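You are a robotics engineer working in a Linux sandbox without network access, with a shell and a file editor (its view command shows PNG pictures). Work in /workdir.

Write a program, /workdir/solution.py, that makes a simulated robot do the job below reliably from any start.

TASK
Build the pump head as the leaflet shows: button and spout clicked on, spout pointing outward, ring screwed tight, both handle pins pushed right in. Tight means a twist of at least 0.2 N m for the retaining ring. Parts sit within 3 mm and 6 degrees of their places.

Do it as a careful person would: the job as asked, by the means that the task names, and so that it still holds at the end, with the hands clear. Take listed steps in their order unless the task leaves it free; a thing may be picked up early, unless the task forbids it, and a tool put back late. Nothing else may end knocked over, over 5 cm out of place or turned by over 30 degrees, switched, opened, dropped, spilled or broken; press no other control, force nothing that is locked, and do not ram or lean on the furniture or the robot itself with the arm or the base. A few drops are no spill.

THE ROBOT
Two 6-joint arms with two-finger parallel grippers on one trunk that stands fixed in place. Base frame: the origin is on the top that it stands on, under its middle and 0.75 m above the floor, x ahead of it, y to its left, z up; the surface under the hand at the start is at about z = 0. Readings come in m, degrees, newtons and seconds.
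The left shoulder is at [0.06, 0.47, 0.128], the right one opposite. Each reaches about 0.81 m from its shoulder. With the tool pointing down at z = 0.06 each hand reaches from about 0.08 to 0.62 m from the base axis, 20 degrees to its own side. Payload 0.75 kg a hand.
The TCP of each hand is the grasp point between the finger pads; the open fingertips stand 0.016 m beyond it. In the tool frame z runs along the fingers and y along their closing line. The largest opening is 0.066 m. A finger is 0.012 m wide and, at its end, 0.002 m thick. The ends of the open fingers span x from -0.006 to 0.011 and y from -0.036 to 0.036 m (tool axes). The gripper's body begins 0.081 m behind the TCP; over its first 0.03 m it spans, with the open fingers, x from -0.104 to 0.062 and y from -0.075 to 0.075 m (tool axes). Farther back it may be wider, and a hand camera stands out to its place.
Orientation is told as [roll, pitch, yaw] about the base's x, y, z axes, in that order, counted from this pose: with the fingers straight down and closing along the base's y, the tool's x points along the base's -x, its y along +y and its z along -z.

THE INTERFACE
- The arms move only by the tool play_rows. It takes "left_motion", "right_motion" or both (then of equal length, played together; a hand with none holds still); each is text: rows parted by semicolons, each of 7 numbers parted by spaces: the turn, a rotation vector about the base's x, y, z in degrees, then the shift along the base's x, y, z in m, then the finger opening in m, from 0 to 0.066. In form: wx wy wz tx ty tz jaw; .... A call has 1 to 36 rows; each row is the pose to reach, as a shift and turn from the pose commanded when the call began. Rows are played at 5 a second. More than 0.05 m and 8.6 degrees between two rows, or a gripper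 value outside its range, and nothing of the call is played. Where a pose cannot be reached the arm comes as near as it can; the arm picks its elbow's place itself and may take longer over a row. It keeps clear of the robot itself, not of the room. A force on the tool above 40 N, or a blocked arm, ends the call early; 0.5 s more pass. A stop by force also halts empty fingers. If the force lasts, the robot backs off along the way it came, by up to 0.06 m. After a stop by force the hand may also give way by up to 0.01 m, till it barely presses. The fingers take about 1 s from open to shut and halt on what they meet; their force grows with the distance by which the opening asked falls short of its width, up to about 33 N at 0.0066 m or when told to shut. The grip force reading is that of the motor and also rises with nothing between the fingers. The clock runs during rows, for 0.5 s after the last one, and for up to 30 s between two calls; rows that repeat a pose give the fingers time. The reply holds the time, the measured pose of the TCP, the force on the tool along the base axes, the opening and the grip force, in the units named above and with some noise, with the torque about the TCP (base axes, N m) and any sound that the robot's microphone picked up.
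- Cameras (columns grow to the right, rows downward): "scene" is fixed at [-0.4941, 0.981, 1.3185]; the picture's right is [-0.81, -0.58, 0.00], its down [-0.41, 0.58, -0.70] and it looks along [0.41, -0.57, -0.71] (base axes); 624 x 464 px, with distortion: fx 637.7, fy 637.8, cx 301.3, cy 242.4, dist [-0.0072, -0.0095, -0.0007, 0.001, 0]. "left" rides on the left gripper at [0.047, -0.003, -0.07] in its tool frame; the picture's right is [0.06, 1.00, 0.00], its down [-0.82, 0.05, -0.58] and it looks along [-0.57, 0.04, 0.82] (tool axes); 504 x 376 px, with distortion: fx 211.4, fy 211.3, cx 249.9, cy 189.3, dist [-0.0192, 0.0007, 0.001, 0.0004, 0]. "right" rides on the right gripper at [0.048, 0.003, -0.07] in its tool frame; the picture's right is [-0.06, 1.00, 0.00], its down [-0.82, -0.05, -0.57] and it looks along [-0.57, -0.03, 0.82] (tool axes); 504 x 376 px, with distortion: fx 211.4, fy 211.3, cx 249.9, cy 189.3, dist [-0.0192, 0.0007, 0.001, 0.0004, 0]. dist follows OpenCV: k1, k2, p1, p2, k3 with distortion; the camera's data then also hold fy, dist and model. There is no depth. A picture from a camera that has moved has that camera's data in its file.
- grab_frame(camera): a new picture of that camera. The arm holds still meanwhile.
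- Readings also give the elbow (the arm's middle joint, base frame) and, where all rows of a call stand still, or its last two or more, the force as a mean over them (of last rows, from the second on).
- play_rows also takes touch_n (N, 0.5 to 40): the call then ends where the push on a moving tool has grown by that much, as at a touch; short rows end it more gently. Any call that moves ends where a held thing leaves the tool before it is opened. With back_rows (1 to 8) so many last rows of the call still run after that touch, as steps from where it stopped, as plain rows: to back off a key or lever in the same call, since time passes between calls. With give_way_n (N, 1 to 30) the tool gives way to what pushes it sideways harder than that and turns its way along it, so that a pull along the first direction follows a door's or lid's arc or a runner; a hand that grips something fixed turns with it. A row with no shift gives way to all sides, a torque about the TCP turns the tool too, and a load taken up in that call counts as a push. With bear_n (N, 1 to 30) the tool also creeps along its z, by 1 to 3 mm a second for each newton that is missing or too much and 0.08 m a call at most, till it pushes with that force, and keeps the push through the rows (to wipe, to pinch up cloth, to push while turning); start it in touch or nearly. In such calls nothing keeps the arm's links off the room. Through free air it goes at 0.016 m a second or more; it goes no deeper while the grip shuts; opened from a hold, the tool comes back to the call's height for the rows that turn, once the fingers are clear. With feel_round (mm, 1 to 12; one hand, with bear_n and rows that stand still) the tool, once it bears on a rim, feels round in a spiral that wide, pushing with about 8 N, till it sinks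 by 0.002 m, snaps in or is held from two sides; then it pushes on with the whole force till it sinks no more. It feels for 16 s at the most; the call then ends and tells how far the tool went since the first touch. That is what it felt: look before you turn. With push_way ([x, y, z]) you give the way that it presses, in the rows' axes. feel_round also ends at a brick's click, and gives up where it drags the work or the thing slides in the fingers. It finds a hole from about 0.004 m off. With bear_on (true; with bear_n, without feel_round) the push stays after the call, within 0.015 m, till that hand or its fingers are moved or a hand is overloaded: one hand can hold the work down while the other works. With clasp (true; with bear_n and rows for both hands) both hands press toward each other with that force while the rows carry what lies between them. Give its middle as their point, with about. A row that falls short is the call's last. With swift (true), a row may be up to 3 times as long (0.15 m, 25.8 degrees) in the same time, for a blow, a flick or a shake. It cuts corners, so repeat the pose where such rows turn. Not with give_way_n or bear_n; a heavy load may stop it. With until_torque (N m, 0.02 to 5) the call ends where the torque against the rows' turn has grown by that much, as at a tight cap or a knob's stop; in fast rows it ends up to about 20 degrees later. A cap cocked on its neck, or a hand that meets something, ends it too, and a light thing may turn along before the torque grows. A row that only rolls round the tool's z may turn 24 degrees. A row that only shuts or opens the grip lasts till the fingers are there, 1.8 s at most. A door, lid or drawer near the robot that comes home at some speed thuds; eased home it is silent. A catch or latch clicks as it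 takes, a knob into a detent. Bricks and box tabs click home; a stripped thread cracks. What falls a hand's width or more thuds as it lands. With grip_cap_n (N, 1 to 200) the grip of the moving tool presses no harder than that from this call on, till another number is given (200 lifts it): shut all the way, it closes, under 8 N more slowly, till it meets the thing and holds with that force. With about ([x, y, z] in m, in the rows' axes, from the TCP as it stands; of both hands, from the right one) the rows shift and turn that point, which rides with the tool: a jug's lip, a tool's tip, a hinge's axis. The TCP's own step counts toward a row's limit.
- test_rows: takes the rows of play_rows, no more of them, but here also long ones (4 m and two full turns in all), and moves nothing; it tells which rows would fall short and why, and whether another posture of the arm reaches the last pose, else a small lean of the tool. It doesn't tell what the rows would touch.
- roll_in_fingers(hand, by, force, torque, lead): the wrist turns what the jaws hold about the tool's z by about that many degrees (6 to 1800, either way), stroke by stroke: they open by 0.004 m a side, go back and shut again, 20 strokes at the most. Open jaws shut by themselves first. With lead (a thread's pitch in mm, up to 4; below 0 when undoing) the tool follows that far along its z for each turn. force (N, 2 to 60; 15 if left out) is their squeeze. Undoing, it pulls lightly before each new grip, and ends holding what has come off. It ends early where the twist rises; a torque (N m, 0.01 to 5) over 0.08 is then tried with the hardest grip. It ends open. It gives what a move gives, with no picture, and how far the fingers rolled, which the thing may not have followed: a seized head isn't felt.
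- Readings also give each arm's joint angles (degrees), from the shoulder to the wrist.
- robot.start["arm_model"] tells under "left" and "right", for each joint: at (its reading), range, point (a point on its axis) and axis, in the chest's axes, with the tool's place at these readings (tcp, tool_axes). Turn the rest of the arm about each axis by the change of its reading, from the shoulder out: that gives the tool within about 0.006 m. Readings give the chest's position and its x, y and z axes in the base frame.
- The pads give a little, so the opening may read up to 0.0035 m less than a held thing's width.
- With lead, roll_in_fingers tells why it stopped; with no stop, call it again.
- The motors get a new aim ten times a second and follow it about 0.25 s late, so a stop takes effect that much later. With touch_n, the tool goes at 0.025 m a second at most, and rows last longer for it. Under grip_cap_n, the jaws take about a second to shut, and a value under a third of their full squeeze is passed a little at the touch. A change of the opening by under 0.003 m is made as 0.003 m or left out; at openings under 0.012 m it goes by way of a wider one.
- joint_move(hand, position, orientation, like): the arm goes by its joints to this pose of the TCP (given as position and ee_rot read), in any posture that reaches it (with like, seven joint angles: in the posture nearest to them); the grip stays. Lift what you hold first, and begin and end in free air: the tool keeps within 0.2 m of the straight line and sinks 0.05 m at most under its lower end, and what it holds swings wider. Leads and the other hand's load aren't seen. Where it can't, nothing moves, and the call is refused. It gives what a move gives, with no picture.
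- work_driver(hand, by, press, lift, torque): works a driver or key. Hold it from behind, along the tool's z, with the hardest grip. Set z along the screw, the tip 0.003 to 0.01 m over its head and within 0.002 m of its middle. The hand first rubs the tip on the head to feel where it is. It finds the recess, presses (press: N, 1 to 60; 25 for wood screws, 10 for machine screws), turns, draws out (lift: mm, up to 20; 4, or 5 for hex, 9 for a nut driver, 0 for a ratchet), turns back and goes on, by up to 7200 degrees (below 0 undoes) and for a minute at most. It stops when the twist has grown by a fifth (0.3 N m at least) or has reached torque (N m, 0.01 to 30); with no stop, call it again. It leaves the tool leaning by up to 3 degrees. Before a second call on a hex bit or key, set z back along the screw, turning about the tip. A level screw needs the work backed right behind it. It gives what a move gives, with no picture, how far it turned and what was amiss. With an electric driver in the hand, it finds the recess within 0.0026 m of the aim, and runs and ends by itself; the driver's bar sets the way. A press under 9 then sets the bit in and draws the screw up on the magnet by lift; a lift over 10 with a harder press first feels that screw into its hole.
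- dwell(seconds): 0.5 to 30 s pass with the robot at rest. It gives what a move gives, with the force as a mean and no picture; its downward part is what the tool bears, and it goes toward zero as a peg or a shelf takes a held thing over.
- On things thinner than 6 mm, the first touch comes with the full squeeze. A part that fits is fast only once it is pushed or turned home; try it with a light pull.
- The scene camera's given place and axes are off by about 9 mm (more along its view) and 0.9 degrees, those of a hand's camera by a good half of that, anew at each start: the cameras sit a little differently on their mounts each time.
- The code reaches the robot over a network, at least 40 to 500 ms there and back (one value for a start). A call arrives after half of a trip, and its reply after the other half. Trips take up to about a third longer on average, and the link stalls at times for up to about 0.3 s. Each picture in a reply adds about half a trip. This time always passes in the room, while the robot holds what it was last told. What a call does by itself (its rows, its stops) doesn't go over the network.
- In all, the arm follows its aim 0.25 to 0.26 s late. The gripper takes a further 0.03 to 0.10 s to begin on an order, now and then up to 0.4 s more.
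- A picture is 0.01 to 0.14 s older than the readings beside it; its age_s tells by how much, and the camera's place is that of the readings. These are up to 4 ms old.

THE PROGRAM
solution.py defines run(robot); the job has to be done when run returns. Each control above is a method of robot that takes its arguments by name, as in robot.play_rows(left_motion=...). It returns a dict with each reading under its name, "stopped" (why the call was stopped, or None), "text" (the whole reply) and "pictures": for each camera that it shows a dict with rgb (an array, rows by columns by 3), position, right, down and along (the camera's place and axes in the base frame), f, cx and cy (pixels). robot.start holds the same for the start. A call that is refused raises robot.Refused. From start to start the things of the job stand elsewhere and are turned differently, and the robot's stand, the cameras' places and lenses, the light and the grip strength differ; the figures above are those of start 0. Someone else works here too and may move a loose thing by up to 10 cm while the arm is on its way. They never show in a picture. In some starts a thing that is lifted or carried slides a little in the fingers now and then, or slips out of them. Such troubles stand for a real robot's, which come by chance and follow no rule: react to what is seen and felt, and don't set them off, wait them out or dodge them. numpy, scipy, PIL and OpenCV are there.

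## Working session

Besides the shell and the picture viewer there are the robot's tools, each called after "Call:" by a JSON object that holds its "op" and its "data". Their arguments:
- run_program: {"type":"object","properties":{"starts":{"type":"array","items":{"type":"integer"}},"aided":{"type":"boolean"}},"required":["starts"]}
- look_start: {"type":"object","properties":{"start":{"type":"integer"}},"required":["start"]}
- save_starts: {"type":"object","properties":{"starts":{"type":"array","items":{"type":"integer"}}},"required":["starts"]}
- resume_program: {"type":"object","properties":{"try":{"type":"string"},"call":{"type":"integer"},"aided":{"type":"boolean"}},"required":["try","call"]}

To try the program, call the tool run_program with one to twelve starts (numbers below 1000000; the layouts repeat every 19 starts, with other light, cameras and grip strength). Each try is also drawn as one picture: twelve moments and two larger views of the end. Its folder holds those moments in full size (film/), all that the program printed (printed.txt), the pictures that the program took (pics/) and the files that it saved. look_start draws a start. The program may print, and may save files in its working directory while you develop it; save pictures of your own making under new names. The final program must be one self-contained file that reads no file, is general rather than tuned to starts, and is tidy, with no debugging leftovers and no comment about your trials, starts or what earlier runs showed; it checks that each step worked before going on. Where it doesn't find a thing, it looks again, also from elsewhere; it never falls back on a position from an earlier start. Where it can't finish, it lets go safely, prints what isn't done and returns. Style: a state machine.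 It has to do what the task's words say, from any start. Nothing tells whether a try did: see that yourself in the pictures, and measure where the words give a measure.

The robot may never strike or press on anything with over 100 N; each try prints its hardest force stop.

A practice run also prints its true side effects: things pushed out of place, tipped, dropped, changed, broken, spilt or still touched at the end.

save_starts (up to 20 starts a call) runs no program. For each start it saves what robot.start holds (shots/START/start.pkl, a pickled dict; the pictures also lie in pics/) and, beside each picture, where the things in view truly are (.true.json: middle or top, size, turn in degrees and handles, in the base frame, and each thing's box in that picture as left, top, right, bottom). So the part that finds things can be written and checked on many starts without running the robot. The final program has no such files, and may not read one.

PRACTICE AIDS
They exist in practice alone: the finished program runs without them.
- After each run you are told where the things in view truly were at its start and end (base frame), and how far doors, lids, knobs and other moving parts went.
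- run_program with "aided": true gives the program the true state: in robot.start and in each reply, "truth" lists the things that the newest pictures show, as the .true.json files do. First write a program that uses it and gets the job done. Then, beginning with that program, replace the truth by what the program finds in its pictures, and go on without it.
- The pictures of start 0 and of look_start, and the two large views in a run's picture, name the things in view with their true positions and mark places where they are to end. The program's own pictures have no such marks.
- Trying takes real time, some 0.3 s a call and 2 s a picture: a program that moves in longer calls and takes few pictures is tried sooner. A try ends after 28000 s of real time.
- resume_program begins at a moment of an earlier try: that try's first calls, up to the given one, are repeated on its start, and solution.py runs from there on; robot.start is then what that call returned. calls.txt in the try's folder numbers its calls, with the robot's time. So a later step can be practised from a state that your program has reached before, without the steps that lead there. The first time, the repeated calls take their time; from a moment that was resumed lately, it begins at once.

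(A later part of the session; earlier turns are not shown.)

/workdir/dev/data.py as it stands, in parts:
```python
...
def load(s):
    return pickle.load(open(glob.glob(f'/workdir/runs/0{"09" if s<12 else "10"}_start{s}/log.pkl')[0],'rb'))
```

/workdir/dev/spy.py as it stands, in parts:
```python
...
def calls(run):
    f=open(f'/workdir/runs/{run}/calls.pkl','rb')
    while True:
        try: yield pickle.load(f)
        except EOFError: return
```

```bash
cd /workdir; cat src/85_hands.py; cat src/90_job.py
```

```text
# ------------------------------------------------------------------------------- taking and setting down

class Hands(Planner):
    """Takes, passes and sets down things."""

    def take(self, arm, thing, grip):
        """Looks at a thing from close by and closes the fingers on it, on the bench or in the other hand."""
        giver, views = self.holder(thing), []
        if not giver:
            self.park(arm.other)
        for back, reach in ((APPROACH, 25), (shift(z=-22), 4)):
            M = thing.value @ grip.tool @ back
            arm.line(M) if views else self.travel(arm, M, grip.wide)
            views.append(arm.look())
            self.fit_offer(giver, views) if giver else self.fit(thing, views, reach)
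            if thing.kind in ROUND:                          # no picture tells how it is turned about its axis
                thing.value = thing.value @ turn(EZ, gap(inverse(thing.value) @ M, grip.tool)[5] / DEG)
        M, tray = thing.value @ grip.tool, self.thing('tray')
        if not giver and not tray.lost and cv2.dilate(footprint(tray), disc(0.02))[cells(M[:3, 3])]:
            self.refit(tray, views, 4, [0])
        if self.room(thing, grip) < -2:
            raise Trouble(f'there is no room for this grip on the {thing.kind}')
        arm.way_out, thing.handled = M @ shift(z=-35), True
        arm.settle(M @ shift(z=-14), [1.2, 1, 3, 2, 2, 3], tries=3)
        M = M @ shift(z=min(1.5 * thing.misses, 3))
        arm.line(M, speed=5)
        arm.settle(M, [1, 1, 0.8, 2, 2, 3], tries=4)
        self.grasp(arm, thing, grip)
        miss = gap(inverse(arm.pose()) @ thing.value @ grip.site, grip.held)
        arm.load, arm.grip, arm.way_out, thing.misses = thing, grip, None, 0
        thing.mirages.clear()
        arm.taken = arm.held = nudge(grip.held, miss * [1, 0, 1, 0, 1, 0])
        if giver:
            self.let_go(giver, 6)
        else:
            if thing.kind == 'pin' and self.on_pump(thing):  # its tip may be in a hole
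                arm.line(pose(p=22 * MM * thing.value[:3, 2]) @ arm.pose(), speed=3)
            arm.line(shift(z=9 if thing is self.pump else 22) @ arm.pose(), speed=6)
        self.fit_load(arm, arm.look())

    def grasp(self, arm, thing, grip):
        """Shuts the fingers and checks that they meet the thing's width."""
        arm.fingers(0)
        if abs(arm.opening + 1.3 - grip.width) > 3:
            thing.misses += 1
            if thing.misses % 2 == 0:
                thing.mirages.append(thing.centre())
                thing.lost = True
            raise Trouble(f'the fingers closed to {arm.opening:.1f} mm on the {thing.kind}')

    def let_go(self, arm, wider=8):
        """Opens the fingers and draws them back."""
        if arm.load:
            arm.drop()
        arm.way_out = arm.pose() @ shift(z=-30)
        arm.fingers(arm.opening + 1.5 + wider)
        arm.leave()

    def set_down(self, arm, goal):
        """Stands the load on the mat."""
        self.park(arm.other)
        M = shift(z=9) @ over_mat(goal @ inverse(arm.point()), arm.grip.wide)
        self.travel(arm, M, floor=0 if arm.load is self.pump else 40)
        self.fit_load(arm, arm.look())
        arm.line(over_mat(shift(z=-1.5) @ goal @ inverse(arm.point()), arm.grip.wide), speed=4)
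        self.let_go(arm)

    def unload(self, arm):
        """Frees a hand: its load goes to a free spot, or else onto what is right below it."""
        try:
            self.set_down(arm, self.free_spot(arm))
        except Trouble:
            if not arm.load:
                raise
            dots = arm.dots()
            room = np.min(dots[:, 2] - relief(self.standing())[cells(dots)]) / MM
            arm.line(shift(z=min(3 - room, 0)) @ arm.pose(), speed=6)
            self.let_go(arm)

    def shift_pump(self, teams, urge=0):
        """Stands the pump in a better place if that is worth while; returns whether it did."""
        move = self.pump_move(teams, urge)
        if move:
            arm, grip, goal = move
            self.take(arm, self.pump, grip)
            self.set_down(arm, goal)
            self.fit(self.pump, [arm.look()])
        return move is not None

    def hand_over(self, thing, route):
        """Passes a part to the other hand, which takes it with another grip."""
        giver = route.arm.other
        self.park(route.arm)
        self.travel(giver, route.meeting @ inverse(giver.point()))
        self.fit_load(giver, giver.look())
        self.take(route.arm, thing, route.grip)
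# -------------------------------------------------------------------------------------- the state machine

STEPS = ['valve', 'spring', 'bellows', 'button', 'ring', 'screw', 'spout', 'handle', 'pin', 'pin', 'pinch']
WORDS = {'screw': 'the ring is not tight', 'pinch': 'the pins are not pushed right in'}
LEAD, SCREWED = 3.7, 46.5                                    # the ring's travel in a turn, and its height when tight
JAMMED = 9.5                                                 # mm; a pin so far out has not entered its lug
MOST_TROUBLES = 12                                           # for one step


class Job(Fitter):
    """Each state does one thing, checks it and returns the next state. Any trouble leads to the state recover."""

    def __init__(self, robot):
        super().__init__(robot)
        self.steps = list(STEPS)                             # those that are left
        self.troubles, self.tries = collections.Counter(), collections.Counter()      # by the number of steps left
        self.option = self.lookout = None

    def advance(self, state):
        try:
            return state()
        except Exception as trouble:                         # also a refused call or a reckoning that fails
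            print(f'{state.__name__}: {trouble}')
            return self.recover if self.count(self.troubles) < MOST_TROUBLES else self.finish

    def count(self, counter):
        """Counts one more event for the present step; returns how many there were before."""
        counter[len(self.steps)] += 1
        return counter[len(self.steps)] - 1

    def teams(self):
        """The work for which the pump has to stand well now; with a loose ring on it, it cannot be moved."""
        if not self.part:
            return self.pinch_teams()
        return [[self.fittings(self.part)] + [self.screwings()[::9]] * ('screw' in self.steps)]

    def confirm(self, part, views):
        """Ends a part's step if the views show it in a seat."""
        self.measure(part, views)
        seat = self.seat_of(part)
        if seat is None:
            raise Trouble(f'the {part.kind} is not in its seat')
        self.join(part, seat @ shift(z=max(self.off(part, seat)[2], 0) * (part.kind == 'pin')))
        self.steps.pop(0)

    def survey(self):
        self.take_stock()
        return self.choose

    def choose(self):
        """Decides from the facts what comes next."""
        if not self.steps:
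            return self.finish
        self.part = self.thing(self.steps[0])
        if self.pump.lost or self.part and self.part.lost:
            return self.search
        if self.part and not self.holder(self.part):
            slack = 3 if self.part.kind in CLICKING else 1   # what has clicked home must not be pulled at
            if self.seat_of(self.part, slack) is not None:
                return self.check
        return self.screw if self.steps[0] == 'screw' else self.arrange

    def search(self):
        """Looks for a thing that is not where it was: first near there, then all over the bench."""
        thing, hints = self.pump if self.pump.lost else self.part, []
        if thing is self.part:
            hints = [(0.05, self.pump.value @ seat @ shift(z=out))
                     for seat in self.free_seats(thing.kind) for out in (0, *FITS[thing.kind].stages)]
        thing.searches += 1
        if thing.searches % 3:
            views = self.overlook(thing.last_seen, 3)
            if thing is self.part:
                self.fit(self.pump, views)
                hints += [(-0.05, M) for M in perches(thing, views, self.standing())]
            self.locate(thing, views, 0.18, hints)
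        if thing.lost:
            for arm in self.arms:
                self.park(arm)
            views = [view for arm in self.free_arms() for view in self.sweep(arm)]
            self.locate(thing, views, 0.4 if thing.handled else np.inf, hints)
        if thing.lost:
            raise Trouble(f'the {thing.kind} is nowhere to be seen')
        seated = thing is self.part and thing.searches < 3 and self.seat_of(thing, 3) is not None
        return self.check if seated else self.choose

    def arrange(self):
        """Moves or turns the pump if the next step is hard to do where it stands, or if it bars the way to the part."""
        loose = self.part and not self.holder(self.part)
        if loose and distance(self.part.value, self.pump.value) < 130 and not self.holds(self.part):
            self.part.lost = self.count(self.troubles) < MOST_TROUBLES and self.shift_pump([[]], np.inf)
            if self.part.lost:
                return self.choose
        elif not (loose and self.on_pump(self.part)):
            self.shift_pump(self.teams())
        return self.fetch if self.part else self.pinch

    def fetch(self):
        """Gets the next part into a hand that can fit it."""
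        _, self.option = self.easiest(self.fittings(self.part))
        if not self.option:
            return self.relay
        route = self.option.route
        if not self.holder(self.part):
            self.take(route.arm.other if route.first else route.arm, self.part, route.first or route.grip)
            return self.fetch
        if route.first:
            self.hand_over(self.part, route)
            return self.fetch
        return self.insert

    def relay(self):
        """Lays a part that cannot be fitted from where it is in an easier place."""
        holds = self.holds(self.part)
        if not holds or self.count(self.troubles) >= MOST_TROUBLES:
            self.part.lost = not self.holder(self.part)
            raise Trouble(f'no grip brings the {self.part.kind} to its place')
        arm = holds[0].arm
        if not arm.load:
            self.take(arm, self.part, holds[0].grip)
        self.set_down(arm, self.free_spot(arm))
        self.fit(self.part, [arm.look()])
        return self.choose

    def insert(self):
        """Brings the part over the pump, aims it under the other hand's eye and feeds it to its seat."""
        arm, seat, kind = self.option.arm, self.option.seat, self.part.kind
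        fit, feed = FITS[kind], {'handle': self.hook, 'pin': self.thread}.get(kind, self.feed)
        self.park(arm.other)
        self.travel(arm, self.pump.value @ self.option.above)
        self.post(self.option)
        arm.line(self.tool_at(arm, seat, fit.entry + 8), speed=8)
        arm.way_out, clicks = arm.pose(), arm.clicks
        self.watch(arm, drift=1.5)
        for _ in range(5):
            aimed = seat @ spiral(self.count(self.tries))
            arm.line(self.tool_at(arm, aimed, fit.entry + 3), speed=4)
            self.offer(arm, aimed @ shift(z=fit.entry + 2.5), fit.tolerance)
            if feed(arm, aimed, fit.stages) or arm.clicks > clicks:
                break
        else:
            raise Trouble(f'the {kind} does not go in')
        self.part.unfit = kind in CLICKING and not self.press_home(arm, aimed, clicks)
        if self.part.unfit:
            raise Trouble(f'the {kind} does not click')
        if kind == 'handle':
            arm.line(self.tool_at(arm, shift(HANDLE_GAP + 2.5) @ seat, 0.3), speed=3)
        self.let_go(arm)
        return self.check

    def check(self):
        """Looks whether the released part sits in its seat."""
        arm = self.lookout and self.option.arm
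        views = [arm.look(), arm.other.look(self.lookout)] if arm else self.inspect(self.part)
        self.confirm(self.part, views)
        self.lookout = None
        return self.choose

    def screw(self):
        """Turns the ring by one stroke. It is tight once it resists from the start of a stroke."""
        ring, turned = next(t for t in self.fitted if t.kind == 'ring'), self.screw_stroke()
        height = self.fitted[ring][2, 3] / MM - turned * LEAD / 360 if turned > 30 else SCREWED
        self.fitted[ring] = shift(z=max(height, SCREWED))
        self.reshape()
        if turned > 30:
            if self.count(self.tries) >= 5:
                raise Trouble('the ring does not get tight')
            return self.screw
        self.fit(self.pump, self.overlook(self.pump.centre(), 2), 10, None)
        self.steps.pop(0)
        return self.choose

    def pinch(self):
        """Pushes the pins home and looks how deep each of them is."""
        self.pinch_pins(PINCHES if self.count(self.tries) else PINCHES[:-1])
        for pin in [t for t in self.fitted if t.kind == 'pin']:
            self.single_out(pin)
            self.steps.insert(0, 'pin')
            self.confirm(pin, self.inspect(pin))
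        pin, out = max(self.pins_out().items(), key=lambda item: item[1])
        if out > JAMMED and self.tries[len(self.steps)] > 1:
            self.single_out(pin)
            self.steps.insert(0, 'pin')
            pin.unfit = True
        if out > 1.5:
            raise Trouble(f'a pin still stands out by {out:.0f} mm')
        self.steps.pop(0)
        return self.choose

    def recover(self):
        """Takes the hands out of tight places. When troubles pile up, it also finds anew how the pump stands."""
        self.lookout = None
        for arm in self.arms:
            if arm.way_out is not None:
                arm.play(arm.easing())
                if not arm.load:
                    arm.fingers(max(arm.asked, arm.opening + 8))
                arm.leave()
            arm.home(arm.q)
        for arm in self.arms:
            if arm.load and (arm.load is not self.part or arm.load.lost):
                self.unload(arm)
        if self.troubles[len(self.steps)] % 3 == 0 and not self.pump.lost:
            self.fit(self.pump, self.overlook(self.pump.centre(), 2), 10, None)
        return self.choose

    def finish(self):
        """Sets down what is held, takes the hands clear and tells what is not done."""
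        for arm in self.arms:
            try:
                if arm.way_out is not None and not arm.load:
                    self.let_go(arm)
                if arm.load:
                    self.unload(arm)
                self.park(arm)
            except Exception as trouble:
                print(f'finish: {trouble}')
        undone = [WORDS.get(step, f'the {step} is not fitted') for step in self.steps]
        print('Not done: ' + '; '.join(undone) if undone else 'The pump head is built.')


def spiral(tries):
    """How far aside a part is aimed: not at all at first, then at places farther and farther round its seat."""
    pitch = (0.7, 1, 1.3)[tries // 10 % 3]
    return shift(*pitch * np.sqrt(max(tries % 10 - 1, 0)) * turn(EZ, 137.5 * tries)[:2, 0])


def run(robot):
    job = Job(robot)
    state = job.survey
    while state:
        state = job.advance(state)
```

```bash
cd /workdir; ls runs/043_start93 | head -60; cat dev/rp.py; cat dev/c.py; cat dev/exp.py; grep -n -i "blocked\|leant" runs/043_start93/log.txt | head; grep -l -i "leant on" runs/*/* 2>/dev/null | head -20
```

```text
calls.pkl
calls.txt
film
film.png
log.txt
lost0244_ring.png
m0088_valve.png
m0130_spring.png
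m0194_bellows.png
m0237_button.png
m0349_ring.png
m0503_spout.png
m0573_handle.png
m0625_pin.png
m0698_pin.png
m0752_pin.png
m0762_pin.png
marks.txt
pics
printed.txt
solution.py
state_0_survey.pkl
state_104_fetch.pkl
state_104_insert.pkl
state_128_check.pkl
state_130_arrange.pkl
state_130_fetch.pkl
state_143_fetch.pkl
state_143_insert.pkl
state_192_check.pkl
state_194_arrange.pkl
state_194_fetch.pkl
state_209_fetch.pkl
state_209_insert.pkl
state_235_check.pkl
state_237_arrange.pkl
state_237_fetch.pkl
state_244_recover.pkl
state_246_search.pkl
state_248_recover.pkl
state_250_search.pkl
state_251_recover.pkl
state_261_search.pkl
state_310_arrange.pkl
state_310_fetch.pkl
state_320_fetch.pkl
state_320_insert.pkl
state_347_check.pkl
state_349_screw.pkl
state_374_screw.pkl
state_395_screw.pkl
state_415_arrange.pkl
state_433_fetch.pkl
state_445_fetch.pkl
state_462_fetch.pkl
state_462_insert.pkl
state_48_arrange.pkl
state_48_fetch.pkl
state_501_check.pkl
state_503_arrange.pkl
"Dev only: offline replay of recorded pictures against a checkpointed job."
from exp import *
import functools
@functools.lru_cache(2)
def allcalls(run): return {n:(name,k,r) for n,name,k,r in calls(run)}
def marks(run): return [(int(l.split()[1]),l.split()[0]) for l in open(f'/workdir/runs/{run}/marks.txt')]
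class Fake:
    class Refused(Exception): pass
    def __init__(s): s.pics={}; s.truth=None; s.n=0
    def grab_frame(s,camera): return s.pics[camera]
def state(run,tag):
    "job, and an iterator that plays the state's calls and yields at each picture"
    fake=Fake(); job=restore(fake,run,tag); C=allcalls(run); n0=fake.n
    n1=min([n for n,_ in marks(run) if n>n0]+[max(C)])
    def play():
        for n in range(n0+1,n1+1):
            name,k,r=C[n]; fake.n=n
            if r.get('truth'): fake.truth=r['truth']
            if name=='grab_frame': fake.pics[k['camera']]=r; yield n,next(a for a in job.arms if a.name==k['camera'])
            elif 'left_position' in r:
                for a in job.arms: a.read(r)
    return job,play()
def tags(run,what): return [t for n,t in marks(run) if t.split('_',1)[1] in what]
import sys; sys.path.insert(0,'/workdir/dev')
from exp import *
run=sys.argv[1]; a,b=int(sys.argv[2]),int(sys.argv[3])
for n,name,k,r in calls(run):
    if a<=n<=b and name!='grab_frame':
        h=[s for s in ('left','right') if s+'_motion' in k or k.get('hand')==s]
        for s in h: print(n,name,s,len(k.get(s+'_motion','').split(';')),'t',r['clock'],(np.array(r[s+'_position'])*1000).round(1),'w %.1f'%(r[s+'_gripper_width']*1000),'F',r[s+'_contact_force'],'T',r[s+'_torque'],r['stopped'] or '',[l for l in sounds(r) if 'heard' in l or 'short' in l])
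    elif a<=n<=b and len(sys.argv)>4: print(n,[(t['name'],(np.array(t['centre'])*1000).round(1).tolist(),t['yaw'],t['tilt']) for t in r['truth'] if any(x in t['name'] for x in sys.argv[4:])])
"Dev only: checkpoints and reports for experiments."
import sys,time,io,os,glob; from core import *; from spy import *; import core
GALL={(n,k,i,j):g for n,D in (('F',FITTING),('P',SHIFTING)) for k,fs in D.items() for i,f in enumerate(fs) for j,g in enumerate(f)}; GID={id(g):k for k,g in GALL.items()}
def grip(k):
    if k[0]=='grip': return GALL.get(k[1]) or GALL[k[1][:2]+(0,0)]
    for key,g in GALL.items():
        if key[:2]==k[1] and np.allclose(g.site,k[2],atol=1e-6) and np.allclose(g.held,k[3],atol=1e-6): return g
    g=Grip(k[2],k[4],0); g.held=k[3]; g.tool=g.site@inverse(g.held); return g
class P(pickle.Pickler):
    def persistent_id(s,o): return 'robot' if isinstance(o,Spy) else 'world' if o is WORLD else 'shape' if isinstance(o,Shape) else ('G',GID[id(o)][:2],o.site,o.held,o.width) if id(o) in GID else None
class U(pickle.Unpickler):
    def persistent_load(s,k): return s.robot if k=='robot' else WORLD if k=='world' else None if k=='shape' else grip(k)
    def find_class(s,m,n): return TOP[0] if m=='core' and n in('Fitter','Watch','Hands','Bench','Job') else super().find_class(m,n)
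TOP=[[c for c in vars(core).values() if isinstance(c,type) and issubclass(c,Bench)][-1]]
def save(b,tag):
    with open(f'state_{tag}.pkl','wb') as f: P(f).dump((b.robot.n,b))
    open("marks.txt","a").write(f"{tag} {b.robot.n}\n")
def restore(robot,run,tag):
    u=U(open(f'/workdir/runs/{run}/state_{tag}.pkl','rb')); u.robot=robot; n,b=u.load()
    if robot: robot.n=n
    for t in b.things+list(b.fitted): t.shape=SHAPES[t.kind]
    for o,new in [(t,Thing(t.kind)) for t in b.things+list(b.fitted)]:
        for k,v in vars(new).items():
            if not hasattr(o,k): setattr(o,k,v)
    b.reshape()
    return b
def true(robot,name):
    return [(t['centre'],t['yaw'],t['tilt'],t['foot_top_z']) for t in robot.truth or [] if name in t['name']]
def snap(b,views,name,z=2):
    from lay import draw
    items=[(t.shape,t.value) for t in b.things if not t.lost or t is getattr(b,'part',0) or t is b.pump]
    def hands(v): return [(sh,a.pose()@shift(y=sd*a.opening/2)) for a in b.arms if a.name!=v.eye.name for sd,sh in FINGERS.items()]
    cv2.imwrite(f'{name}.png',np.hstack([draw(v,items+hands(v),z) for v in (views if isinstance(views,(list,tuple)) else [views])]))
def rel(robot,name):
    a=true(robot,name); h=true(robot,'housing')
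    return (((np.array(a[0][0][:2])-h[0][0][:2])/MM).round().tolist(), a[0][2], a[0][3]) if a and h else (a,h)
NAME=dict(valve='valve',spring='spring',bellows='bellows',button='pump button',ring='retaining',spout='spout',handle='carrying',pin='pin')
def sounds(r): return [l for l in r['text'].split('\n') if not l.startswith(('left_','right_','chest','clock','left joints','right joints'))]
def here(): return os.getcwd().split('start')[-1]
92:search: the right arm was stopped: stopped in row 7 (right hand): the arm was blocked (upper arm on something outside); the commanded pose is now the measured one
95:search: the right arm was stopped: stopped in row 5 (right hand): the arm was blocked (upper arm on something outside); the commanded pose is now the measured one
runs/043_start93/calls.pkl
```

```bash
cd /workdir; ls shots | head -30; ls runs/043_start93/pics | head -20; cat runs/043_start93/calls.txt | head -12
```

```text
0
1
10
11
12
13
14
15
16
17
18
2
3
4
5
6
7
8
9
000_left.json
000_left.png
000_right.json
000_right.png
000_scene.json
000_scene.png
006_left.json
006_left.png
010_left.json
010_left.png
014_left.json
014_left.png
018_left.json
018_left.png
022_left.json
022_left.png
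026_left.json
026_left.png
030_left.json
030_left.png
1 1.8 s joint_move
2 3.6 s joint_move
3 6.7 s play_rows
4 9.5 s play_rows
5 9.8 s grab_frame
6 12.8 s play_rows
7 15.4 s play_rows
8 15.7 s grab_frame
9 18.2 s play_rows
10 20.4 s play_rows
11 20.7 s grab_frame
12 24.3 s play_rows
```

```bash
cd /workdir/dev; export OMP_NUM_THREADS=1 OPENBLAS_NUM_THREADS=1 PYTHONPATH=.:$PYTHONPATH; cat > e1.py <<'E'
from exp import *
import glob,sys
out={}
for d in sorted(glob.glob('/workdir/runs/0[34]*_start*')):
    run=d.split('/')[-1]
    if not os.path.exists(d+'/calls.pkl'): continue
    rows=[]
    try:
        for n,name,k,r in calls(run):
            if 'left_elbow' in r:
                for i,s in enumerate(('left','right')):
                    j=r.get(s+'_joint angles') or r.get(s+'_joint_angles')
                    rows.append([n,i,*r[s+'_elbow'],*j])
                if r.get('stopped') and 'blocked' in r['stopped']: print(run,n,r['stopped'],r['left_elbow'],r['right_elbow'])
    except Exception as e: print(run,'err',e)
    out[run]=np.array(rows)
pickle.dump(out,open('/tmp/elbows.pkl','wb'))
E
time python3 e1.py
```

```text
043_start93 248 stopped in row 7 (right hand): the arm was blocked (upper arm on something outside); the commanded pose is now the measured one [0.0021, 0.4772, 0.428] [0.034, -0.5241, 0.4281]
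043_start93 251 stopped in row 5 (right hand): the arm was blocked (upper arm on something outside); the commanded pose is now the measured one [0.0021, 0.4772, 0.428] [0.034, -0.5241, 0.4281]
real	0m3.005s
user	0m1.483s
sys	0m0.879s
```

View /workdir/start0/pics/000_scene.png

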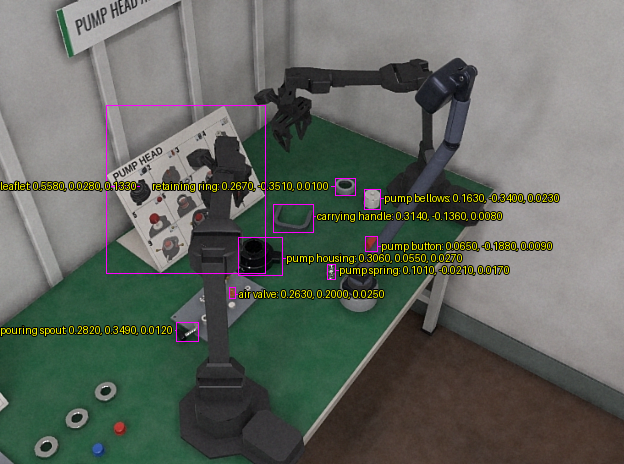

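```bash
cd /workdir/dev; export OMP_NUM_THREADS=1 OPENBLAS_NUM_THREADS=1 PYTHONPATH=.:$PYTHONPATH; cat > e2.py <<'E'
import pickle,numpy as np
out=pickle.load(open('/tmp/elbows.pkl','rb'))
print(len(out))
for run,A in out.items():
    if not len(A): continue
    s=int(run.split('start')[1])
    t=''
    for i in (0,1):
        B=A[A[:,1]==i]; k=abs(B[:,3]).argmax(); m=B[:,2].argmin()
        t+=' | y %.3f (n %d q %s) x %.3f q2min %.0f'%(B[k,3],B[k,0],B[k,[5,6,8]].round(),B[m,2],B[:,6].min())
    if max(abs(A[:,3]))>0.495: print(run,s%19,t)
E
python3 e2.py; cd ..; python3 - <<'E'
import cv2,numpy as np,glob
ims=[cv2.resize(cv2.imread(f'shots/{i}/pics/000_scene.png'),(400,297)) for i in range(19)]
ims.append(ims[0]*0)
for i,m in enumerate(ims): cv2.putText(m,str(i),(5,25),0,0.9,(0,0,255),2)
cv2.imwrite('v/all_scenes.png',np.vstack([np.hstack(ims[k:k+5]) for k in range(0,20,5)]))
E
```

```text
76
034_start0 0  | y 0.513 (n 22 q [ 25. -31. 125.]) x -0.071 q2min -37 | y -0.526 (n 134 q [ 46. -26. 128.]) x -0.072 q2min -37
034_start1 1  | y 0.512 (n 22 q [ 25. -30. 125.]) x -0.072 q2min -37 | y -0.513 (n 45 q [ 25. -30. 125.]) x -0.072 q2min -37
034_start10 10  | y 0.513 (n 22 q [ 25. -30. 125.]) x -0.071 q2min -37 | y -0.514 (n 621 q [ 26. -30. 125.]) x -0.072 q2min -37
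034_start2 2  | y 0.654 (n 363 q [ 69. -51. 137.]) x -0.072 q2min -51 | y -0.530 (n 642 q [ 71. -23. 131.]) x -0.072 q2min -37
034_start3 3  | y 0.536 (n 544 q [ 65. -25. 123.]) x -0.071 q2min -37 | y -0.514 (n 785 q [ 26. -30. 125.]) x -0.071 q2min -37
034_start4 4  | y 0.512 (n 22 q [ 25. -30. 125.]) x -0.071 q2min -36 | y -0.529 (n 722 q [ 67. -23. 131.]) x -0.072 q2min -37
034_start5 5  | y 0.549 (n 180 q [ 67. -28. 126.]) x -0.073 q2min -37 | y -0.512 (n 708 q [ 25. -30. 125.]) x -0.072 q2min -37
034_start6 6  | y 0.518 (n 124 q [ 32. -28. 124.]) x -0.073 q2min -37 | y -0.512 (n 45 q [ 25. -30. 125.]) x -0.072 q2min -37
034_start7 7  | y 0.512 (n 22 q [ 25. -30. 125.]) x -0.072 q2min -37 | y -0.512 (n 694 q [ 63. -20. 125.]) x -0.072 q2min -37
034_start8 8  | y 0.512 (n 22 q [ 25. -30. 125.]) x -0.071 q2min -37 | y -0.513 (n 45 q [ 25. -30. 125.]) x -0.071 q2min -37
035_start11 11  | y 0.523 (n 404 q [ 60. -23. 136.]) x -0.071 q2min -37 | y -0.512 (n 45 q [ 25. -30. 125.]) x -0.070 q2min -36
035_start12 12  | y 0.513 (n 22 q [ 25. -30. 125.]) x -0.073 q2min -37 | y -0.513 (n 45 q [ 25. -30. 125.]) x -0.071 q2min -37
035_start13 13  | y 0.512 (n 22 q [ 25. -30. 125.]) x -0.073 q2min -37 | y -0.513 (n 45 q [ 25. -31. 125.]) x -0.072 q2min -37
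035_start14 14  | y 0.531 (n 369 q [ 59. -25. 126.]) x -0.071 q2min -36 | y -0.512 (n 45 q [ 25. -30. 125.]) x -0.072 q2min -37
035_start15 15  | y 0.513 (n 22 q [ 25. -30. 125.]) x -0.072 q2min -37 | y -0.512 (n 45 q [ 25. -30. 125.]) x -0.071 q2min -37
035_start16 16  | y 0.512 (n 22 q [ 25. -31. 125.]) x -0.072 q2min -37 | y -0.512 (n 45 q [ 25. -30. 125.]) x -0.071 q2min -37
035_start17 17  | y 0.512 (n 22 q [ 25. -30. 125.]) x -0.072 q2min -37 | y -0.513 (n 45 q [ 25. -30. 125.]) x -0.072 q2min -37
035_start18 18  | y 0.513 (n 22 q [ 25. -31. 125.]) x -0.072 q2min -37 | y -0.513 (n 45 q [ 25. -31. 125.]) x -0.071 q2min -37
035_start5 5  | y 0.549 (n 183 q [ 67. -27. 126.]) x -0.070 q2min -36 | y -0.512 (n 45 q [ 25. -30. 125.]) x -0.072 q2min -37
035_start9 9  | y 0.512 (n 22 q [ 25. -30. 125.]) x -0.072 q2min -37 | y -0.512 (n 45 q [ 25. -30. 125.]) x -0.072 q2min -37
037_start19 0  | y 0.513 (n 22 q [ 25. -30. 125.]) x -0.073 q2min -37 | y -0.513 (n 558 q [ 25. -30. 125.]) x -0.071 q2min -37
037_start20 1  | y 0.512 (n 22 q [ 25. -30. 125.]) x -0.072 q2min -37 | y -0.512 (n 45 q [ 25. -30. 125.]) x -0.072 q2min -37
037_start21 2  | y 0.512 (n 22 q [ 25. -30. 125.]) x -0.071 q2min -37 | y -0.513 (n 45 q [ 25. -30. 125.]) x -0.071 q2min -37
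037_start22 3  | y 0.513 (n 22 q [ 25. -30. 125.]) x -0.071 q2min -37 | y -0.513 (n 45 q [ 25. -30. 125.]) x -0.072 q2min -37
037_start23 4  | y 0.512 (n 22 q [ 25. -30. 125.]) x -0.072 q2min -37 | y -0.512 (n 45 q [ 25. -30. 125.]) x -0.072 q2min -37
037_start25 6  | y 0.512 (n 22 q [ 25. -30. 125.]) x -0.073 q2min -37 | y -0.512 (n 45 q [ 25. -30. 125.]) x -0.072 q2min -37
037_start26 7  | y 0.512 (n 22 q [ 25. -30. 125.]) x -0.071 q2min -37 | y -0.519 (n 382 q [ 66. -21. 120.]) x -0.071 q2min -37
037_start27 8  | y 0.512 (n 22 q [ 25. -30. 125.]) x -0.072 q2min -37 | y -0.512 (n 45 q [ 25. -30. 125.]) x -0.072 q2min -37
037_start29 10  | y 0.513 (n 22 q [ 25. -30. 125.]) x -0.071 q2min -36 | y -0.513 (n 45 q [ 25. -30. 125.]) x -0.073 q2min -37
037_start36 17  | y 0.513 (n 22 q [ 25. -30. 125.]) x -0.071 q2min -37 | y -0.512 (n 45 q [ 25. -30. 125.]) x -0.071 q2min -37
038_start40 2  | y 0.544 (n 355 q [ 64. -27. 124.]) x -0.074 q2min -37 | y -0.512 (n 45 q [ 25. -31. 125.]) x -0.072 q2min -37
038_start41 3  | y 0.513 (n 213 q [ 25. -31. 125.]) x -0.072 q2min -37 | y -0.514 (n 236 q [ 26. -30. 124.]) x -0.073 q2min -37
038_start42 4  | y 0.568 (n 419 q [-40.  19.  85.]) x -0.075 q2min -37 | y -0.513 (n 231 q [ 25. -30. 125.]) x -0.073 q2min -37
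038_start43 5  | y 0.514 (n 346 q [ 26. -31. 125.]) x -0.073 q2min -37 | y -0.512 (n 45 q [ 25. -30. 125.]) x -0.072 q2min -37
038_start44 6  | y 0.514 (n 348 q [ 26. -30. 125.]) x -0.072 q2min -37 | y -0.512 (n 45 q [ 25. -30. 125.]) x -0.072 q2min -37
038_start45 7  | y 0.513 (n 22 q [ 25. -30. 125.]) x -0.071 q2min -37 | y -0.575 (n 377 q [ 65. -34. 136.]) x -0.073 q2min -37
038_start46 8  | y 0.512 (n 22 q [ 25. -30. 125.]) x -0.071 q2min -37 | y -0.512 (n 45 q [ 25. -30. 125.]) x -0.073 q2min -37
038_start47 9  | y 0.512 (n 834 q [ 25. -30. 125.]) x -0.071 q2min -36 | y -0.542 (n 1068 q [ 57. -28. 125.]) x -0.074 q2min -37
038_start48 10  | y 0.539 (n 416 q [ 61. -26. 124.]) x -0.072 q2min -37 | y -0.515 (n 605 q [ 26. -30. 125.]) x -0.073 q2min -37
038_start49 11  | y 0.513 (n 22 q [ 25. -31. 125.]) x -0.072 q2min -37 | y -0.513 (n 45 q [ 25. -30. 125.]) x -0.071 q2min -37
039_start50 12  | y 0.512 (n 22 q [ 25. -30. 125.]) x -0.072 q2min -37 | y -0.513 (n 45 q [ 25. -30. 125.]) x -0.070 q2min -36
039_start51 13  | y 0.514 (n 556 q [ 26. -31. 125.]) x -0.074 q2min -37 | y -0.643 (n 64 q [ 69. -49. 144.]) x -0.074 q2min -49
039_start52 14  | y 0.513 (n 700 q [ 25. -30. 125.]) x -0.073 q2min -37 | y -0.513 (n 45 q [ 25. -31. 125.]) x -0.075 q2min -37
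039_start53 15  | y 0.514 (n 845 q [ 26. -30. 125.]) x -0.071 q2min -37 | y -0.513 (n 423 q [ 25. -30. 125.]) x -0.072 q2min -37
039_start54 16  | y 0.545 (n 667 q [ 50. -30. 125.]) x -0.072 q2min -37 | y -0.512 (n 45 q [ 25. -30. 125.]) x -0.073 q2min -37
039_start55 17  | y 0.515 (n 373 q [ 26. -30. 125.]) x -0.071 q2min -37 | y -0.513 (n 45 q [ 25. -31. 125.]) x -0.071 q2min -37
039_start56 18  | y 0.513 (n 22 q [ 25. -31. 125.]) x -0.073 q2min -37 | y -0.513 (n 45 q [ 25. -31. 125.]) x -0.073 q2min -37
039_start57 0  | y 0.512 (n 22 q [ 25. -30. 125.]) x -0.071 q2min -37 | y -0.512 (n 45 q [ 25. -30. 125.]) x -0.071 q2min -36
039_start58 1  | y 0.513 (n 22 q [ 25. -30. 125.]) x -0.071 q2min -37 | y -0.512 (n 45 q [ 25. -30. 125.]) x -0.072 q2min -37
039_start59 2  | y 0.513 (n 22 q [ 25. -31. 125.]) x -0.071 q2min -36 | y -0.512 (n 45 q [ 25. -30. 125.]) x -0.071 q2min -36
040_start60 3  | y 0.513 (n 818 q [ 25. -31. 125.]) x -0.073 q2min -37 | y -0.514 (n 246 q [ 26. -30. 125.]) x -0.072 q2min -37
040_start61 4  | y 0.539 (n 891 q [ 55. -27. 124.]) x -0.073 q2min -37 | y -0.513 (n 877 q [ 25. -31. 125.]) x -0.073 q2min -37
040_start62 5  | y 0.549 (n 275 q [ 67. -27. 126.]) x -0.070 q2min -36 | y -0.513 (n 45 q [ 25. -31. 125.]) x -0.072 q2min -37
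040_start63 6  | y 0.513 (n 22 q [ 25. -30. 125.]) x -0.072 q2min -37 | y -0.512 (n 45 q [ 25. -30. 125.]) x -0.071 q2min -37
040_start64 7  | y 0.513 (n 958 q [ 25. -30. 124.]) x -0.072 q2min -37 | y -0.553 (n 63 q [ 72. -28. 124.]) x -0.072 q2min -37
040_start65 8  | y 0.512 (n 22 q [ 25. -30. 125.]) x -0.072 q2min -37 | y -0.553 (n 359 q [ 45. -34. 124.]) x -0.071 q2min -37
040_start66 9  | y 0.512 (n 22 q [ 25. -30. 125.]) x -0.072 q2min -37 | y -0.542 (n 834 q [ 57. -28. 125.]) x -0.073 q2min -37
040_start67 10  | y 0.514 (n 848 q [ 26. -30. 125.]) x -0.073 q2min -37 | y -0.514 (n 751 q [ 26. -30. 125.]) x -0.072 q2min -37
040_start68 11  | y 0.513 (n 809 q [ 24. -31. 125.]) x -0.075 q2min -37 | y -0.513 (n 45 q [ 25. -30. 125.]) x -0.074 q2min -37
040_start69 12  | y 0.512 (n 22 q [ 25. -31. 125.]) x -0.072 q2min -37 | y -0.513 (n 45 q [ 25. -30. 125.]) x -0.072 q2min -37
042_start74 17  | y 0.512 (n 22 q [ 25. -30. 125.]) x -0.071 q2min -37 | y -0.513 (n 45 q [ 25. -30. 125.]) x -0.071 q2min -37
042_start77 1  | y 0.513 (n 22 q [ 25. -30. 125.]) x -0.072 q2min -37 | y -0.512 (n 45 q [ 25. -30. 125.]) x -0.071 q2min -37
043_start80 4  | y 0.514 (n 22 q [ 25. -31. 125.]) x -0.071 q2min -37 | y -0.515 (n 143 q [ 41. -24. 123.]) x -0.071 q2min -37
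043_start81 5  | y 0.549 (n 173 q [ 67. -28. 127.]) x -0.070 q2min -36 | y -0.513 (n 45 q [ 25. -31. 125.]) x -0.072 q2min -37
043_start82 6  | y 0.513 (n 22 q [ 25. -31. 125.]) x -0.072 q2min -37 | y -0.512 (n 45 q [ 25. -30. 125.]) x -0.071 q2min -37
043_start83 7  | y 0.512 (n 22 q [ 25. -30. 125.]) x -0.073 q2min -37 | y -0.512 (n 45 q [ 25. -30. 125.]) x -0.072 q2min -37
043_start84 8  | y 0.516 (n 349 q [ 36. -26. 125.]) x -0.072 q2min -37 | y -0.512 (n 45 q [ 25. -30. 125.]) x -0.071 q2min -37
043_start85 9  | y 0.512 (n 22 q [ 25. -30. 125.]) x -0.071 q2min -37 | y -0.547 (n 825 q [ 44. -32. 128.]) x -0.133 q2min -51
043_start86 10  | y 0.512 (n 22 q [ 25. -30. 125.]) x -0.072 q2min -37 | y -0.513 (n 45 q [ 25. -31. 125.]) x -0.071 q2min -37
043_start87 11  | y 0.523 (n 362 q [ 60. -23. 136.]) x -0.071 q2min -37 | y -0.513 (n 45 q [ 25. -30. 125.]) x -0.071 q2min -37
043_start88 12  | y 0.512 (n 22 q [ 25. -30. 125.]) x -0.072 q2min -37 | y -0.513 (n 45 q [ 25. -31. 125.]) x -0.071 q2min -37
043_start93 17  | y 0.514 (n 284 q [ 26. -30. 125.]) x -0.071 q2min -37 | y -0.524 (n 248 q [ 64. -22. 121.]) x -0.071 q2min -37
```

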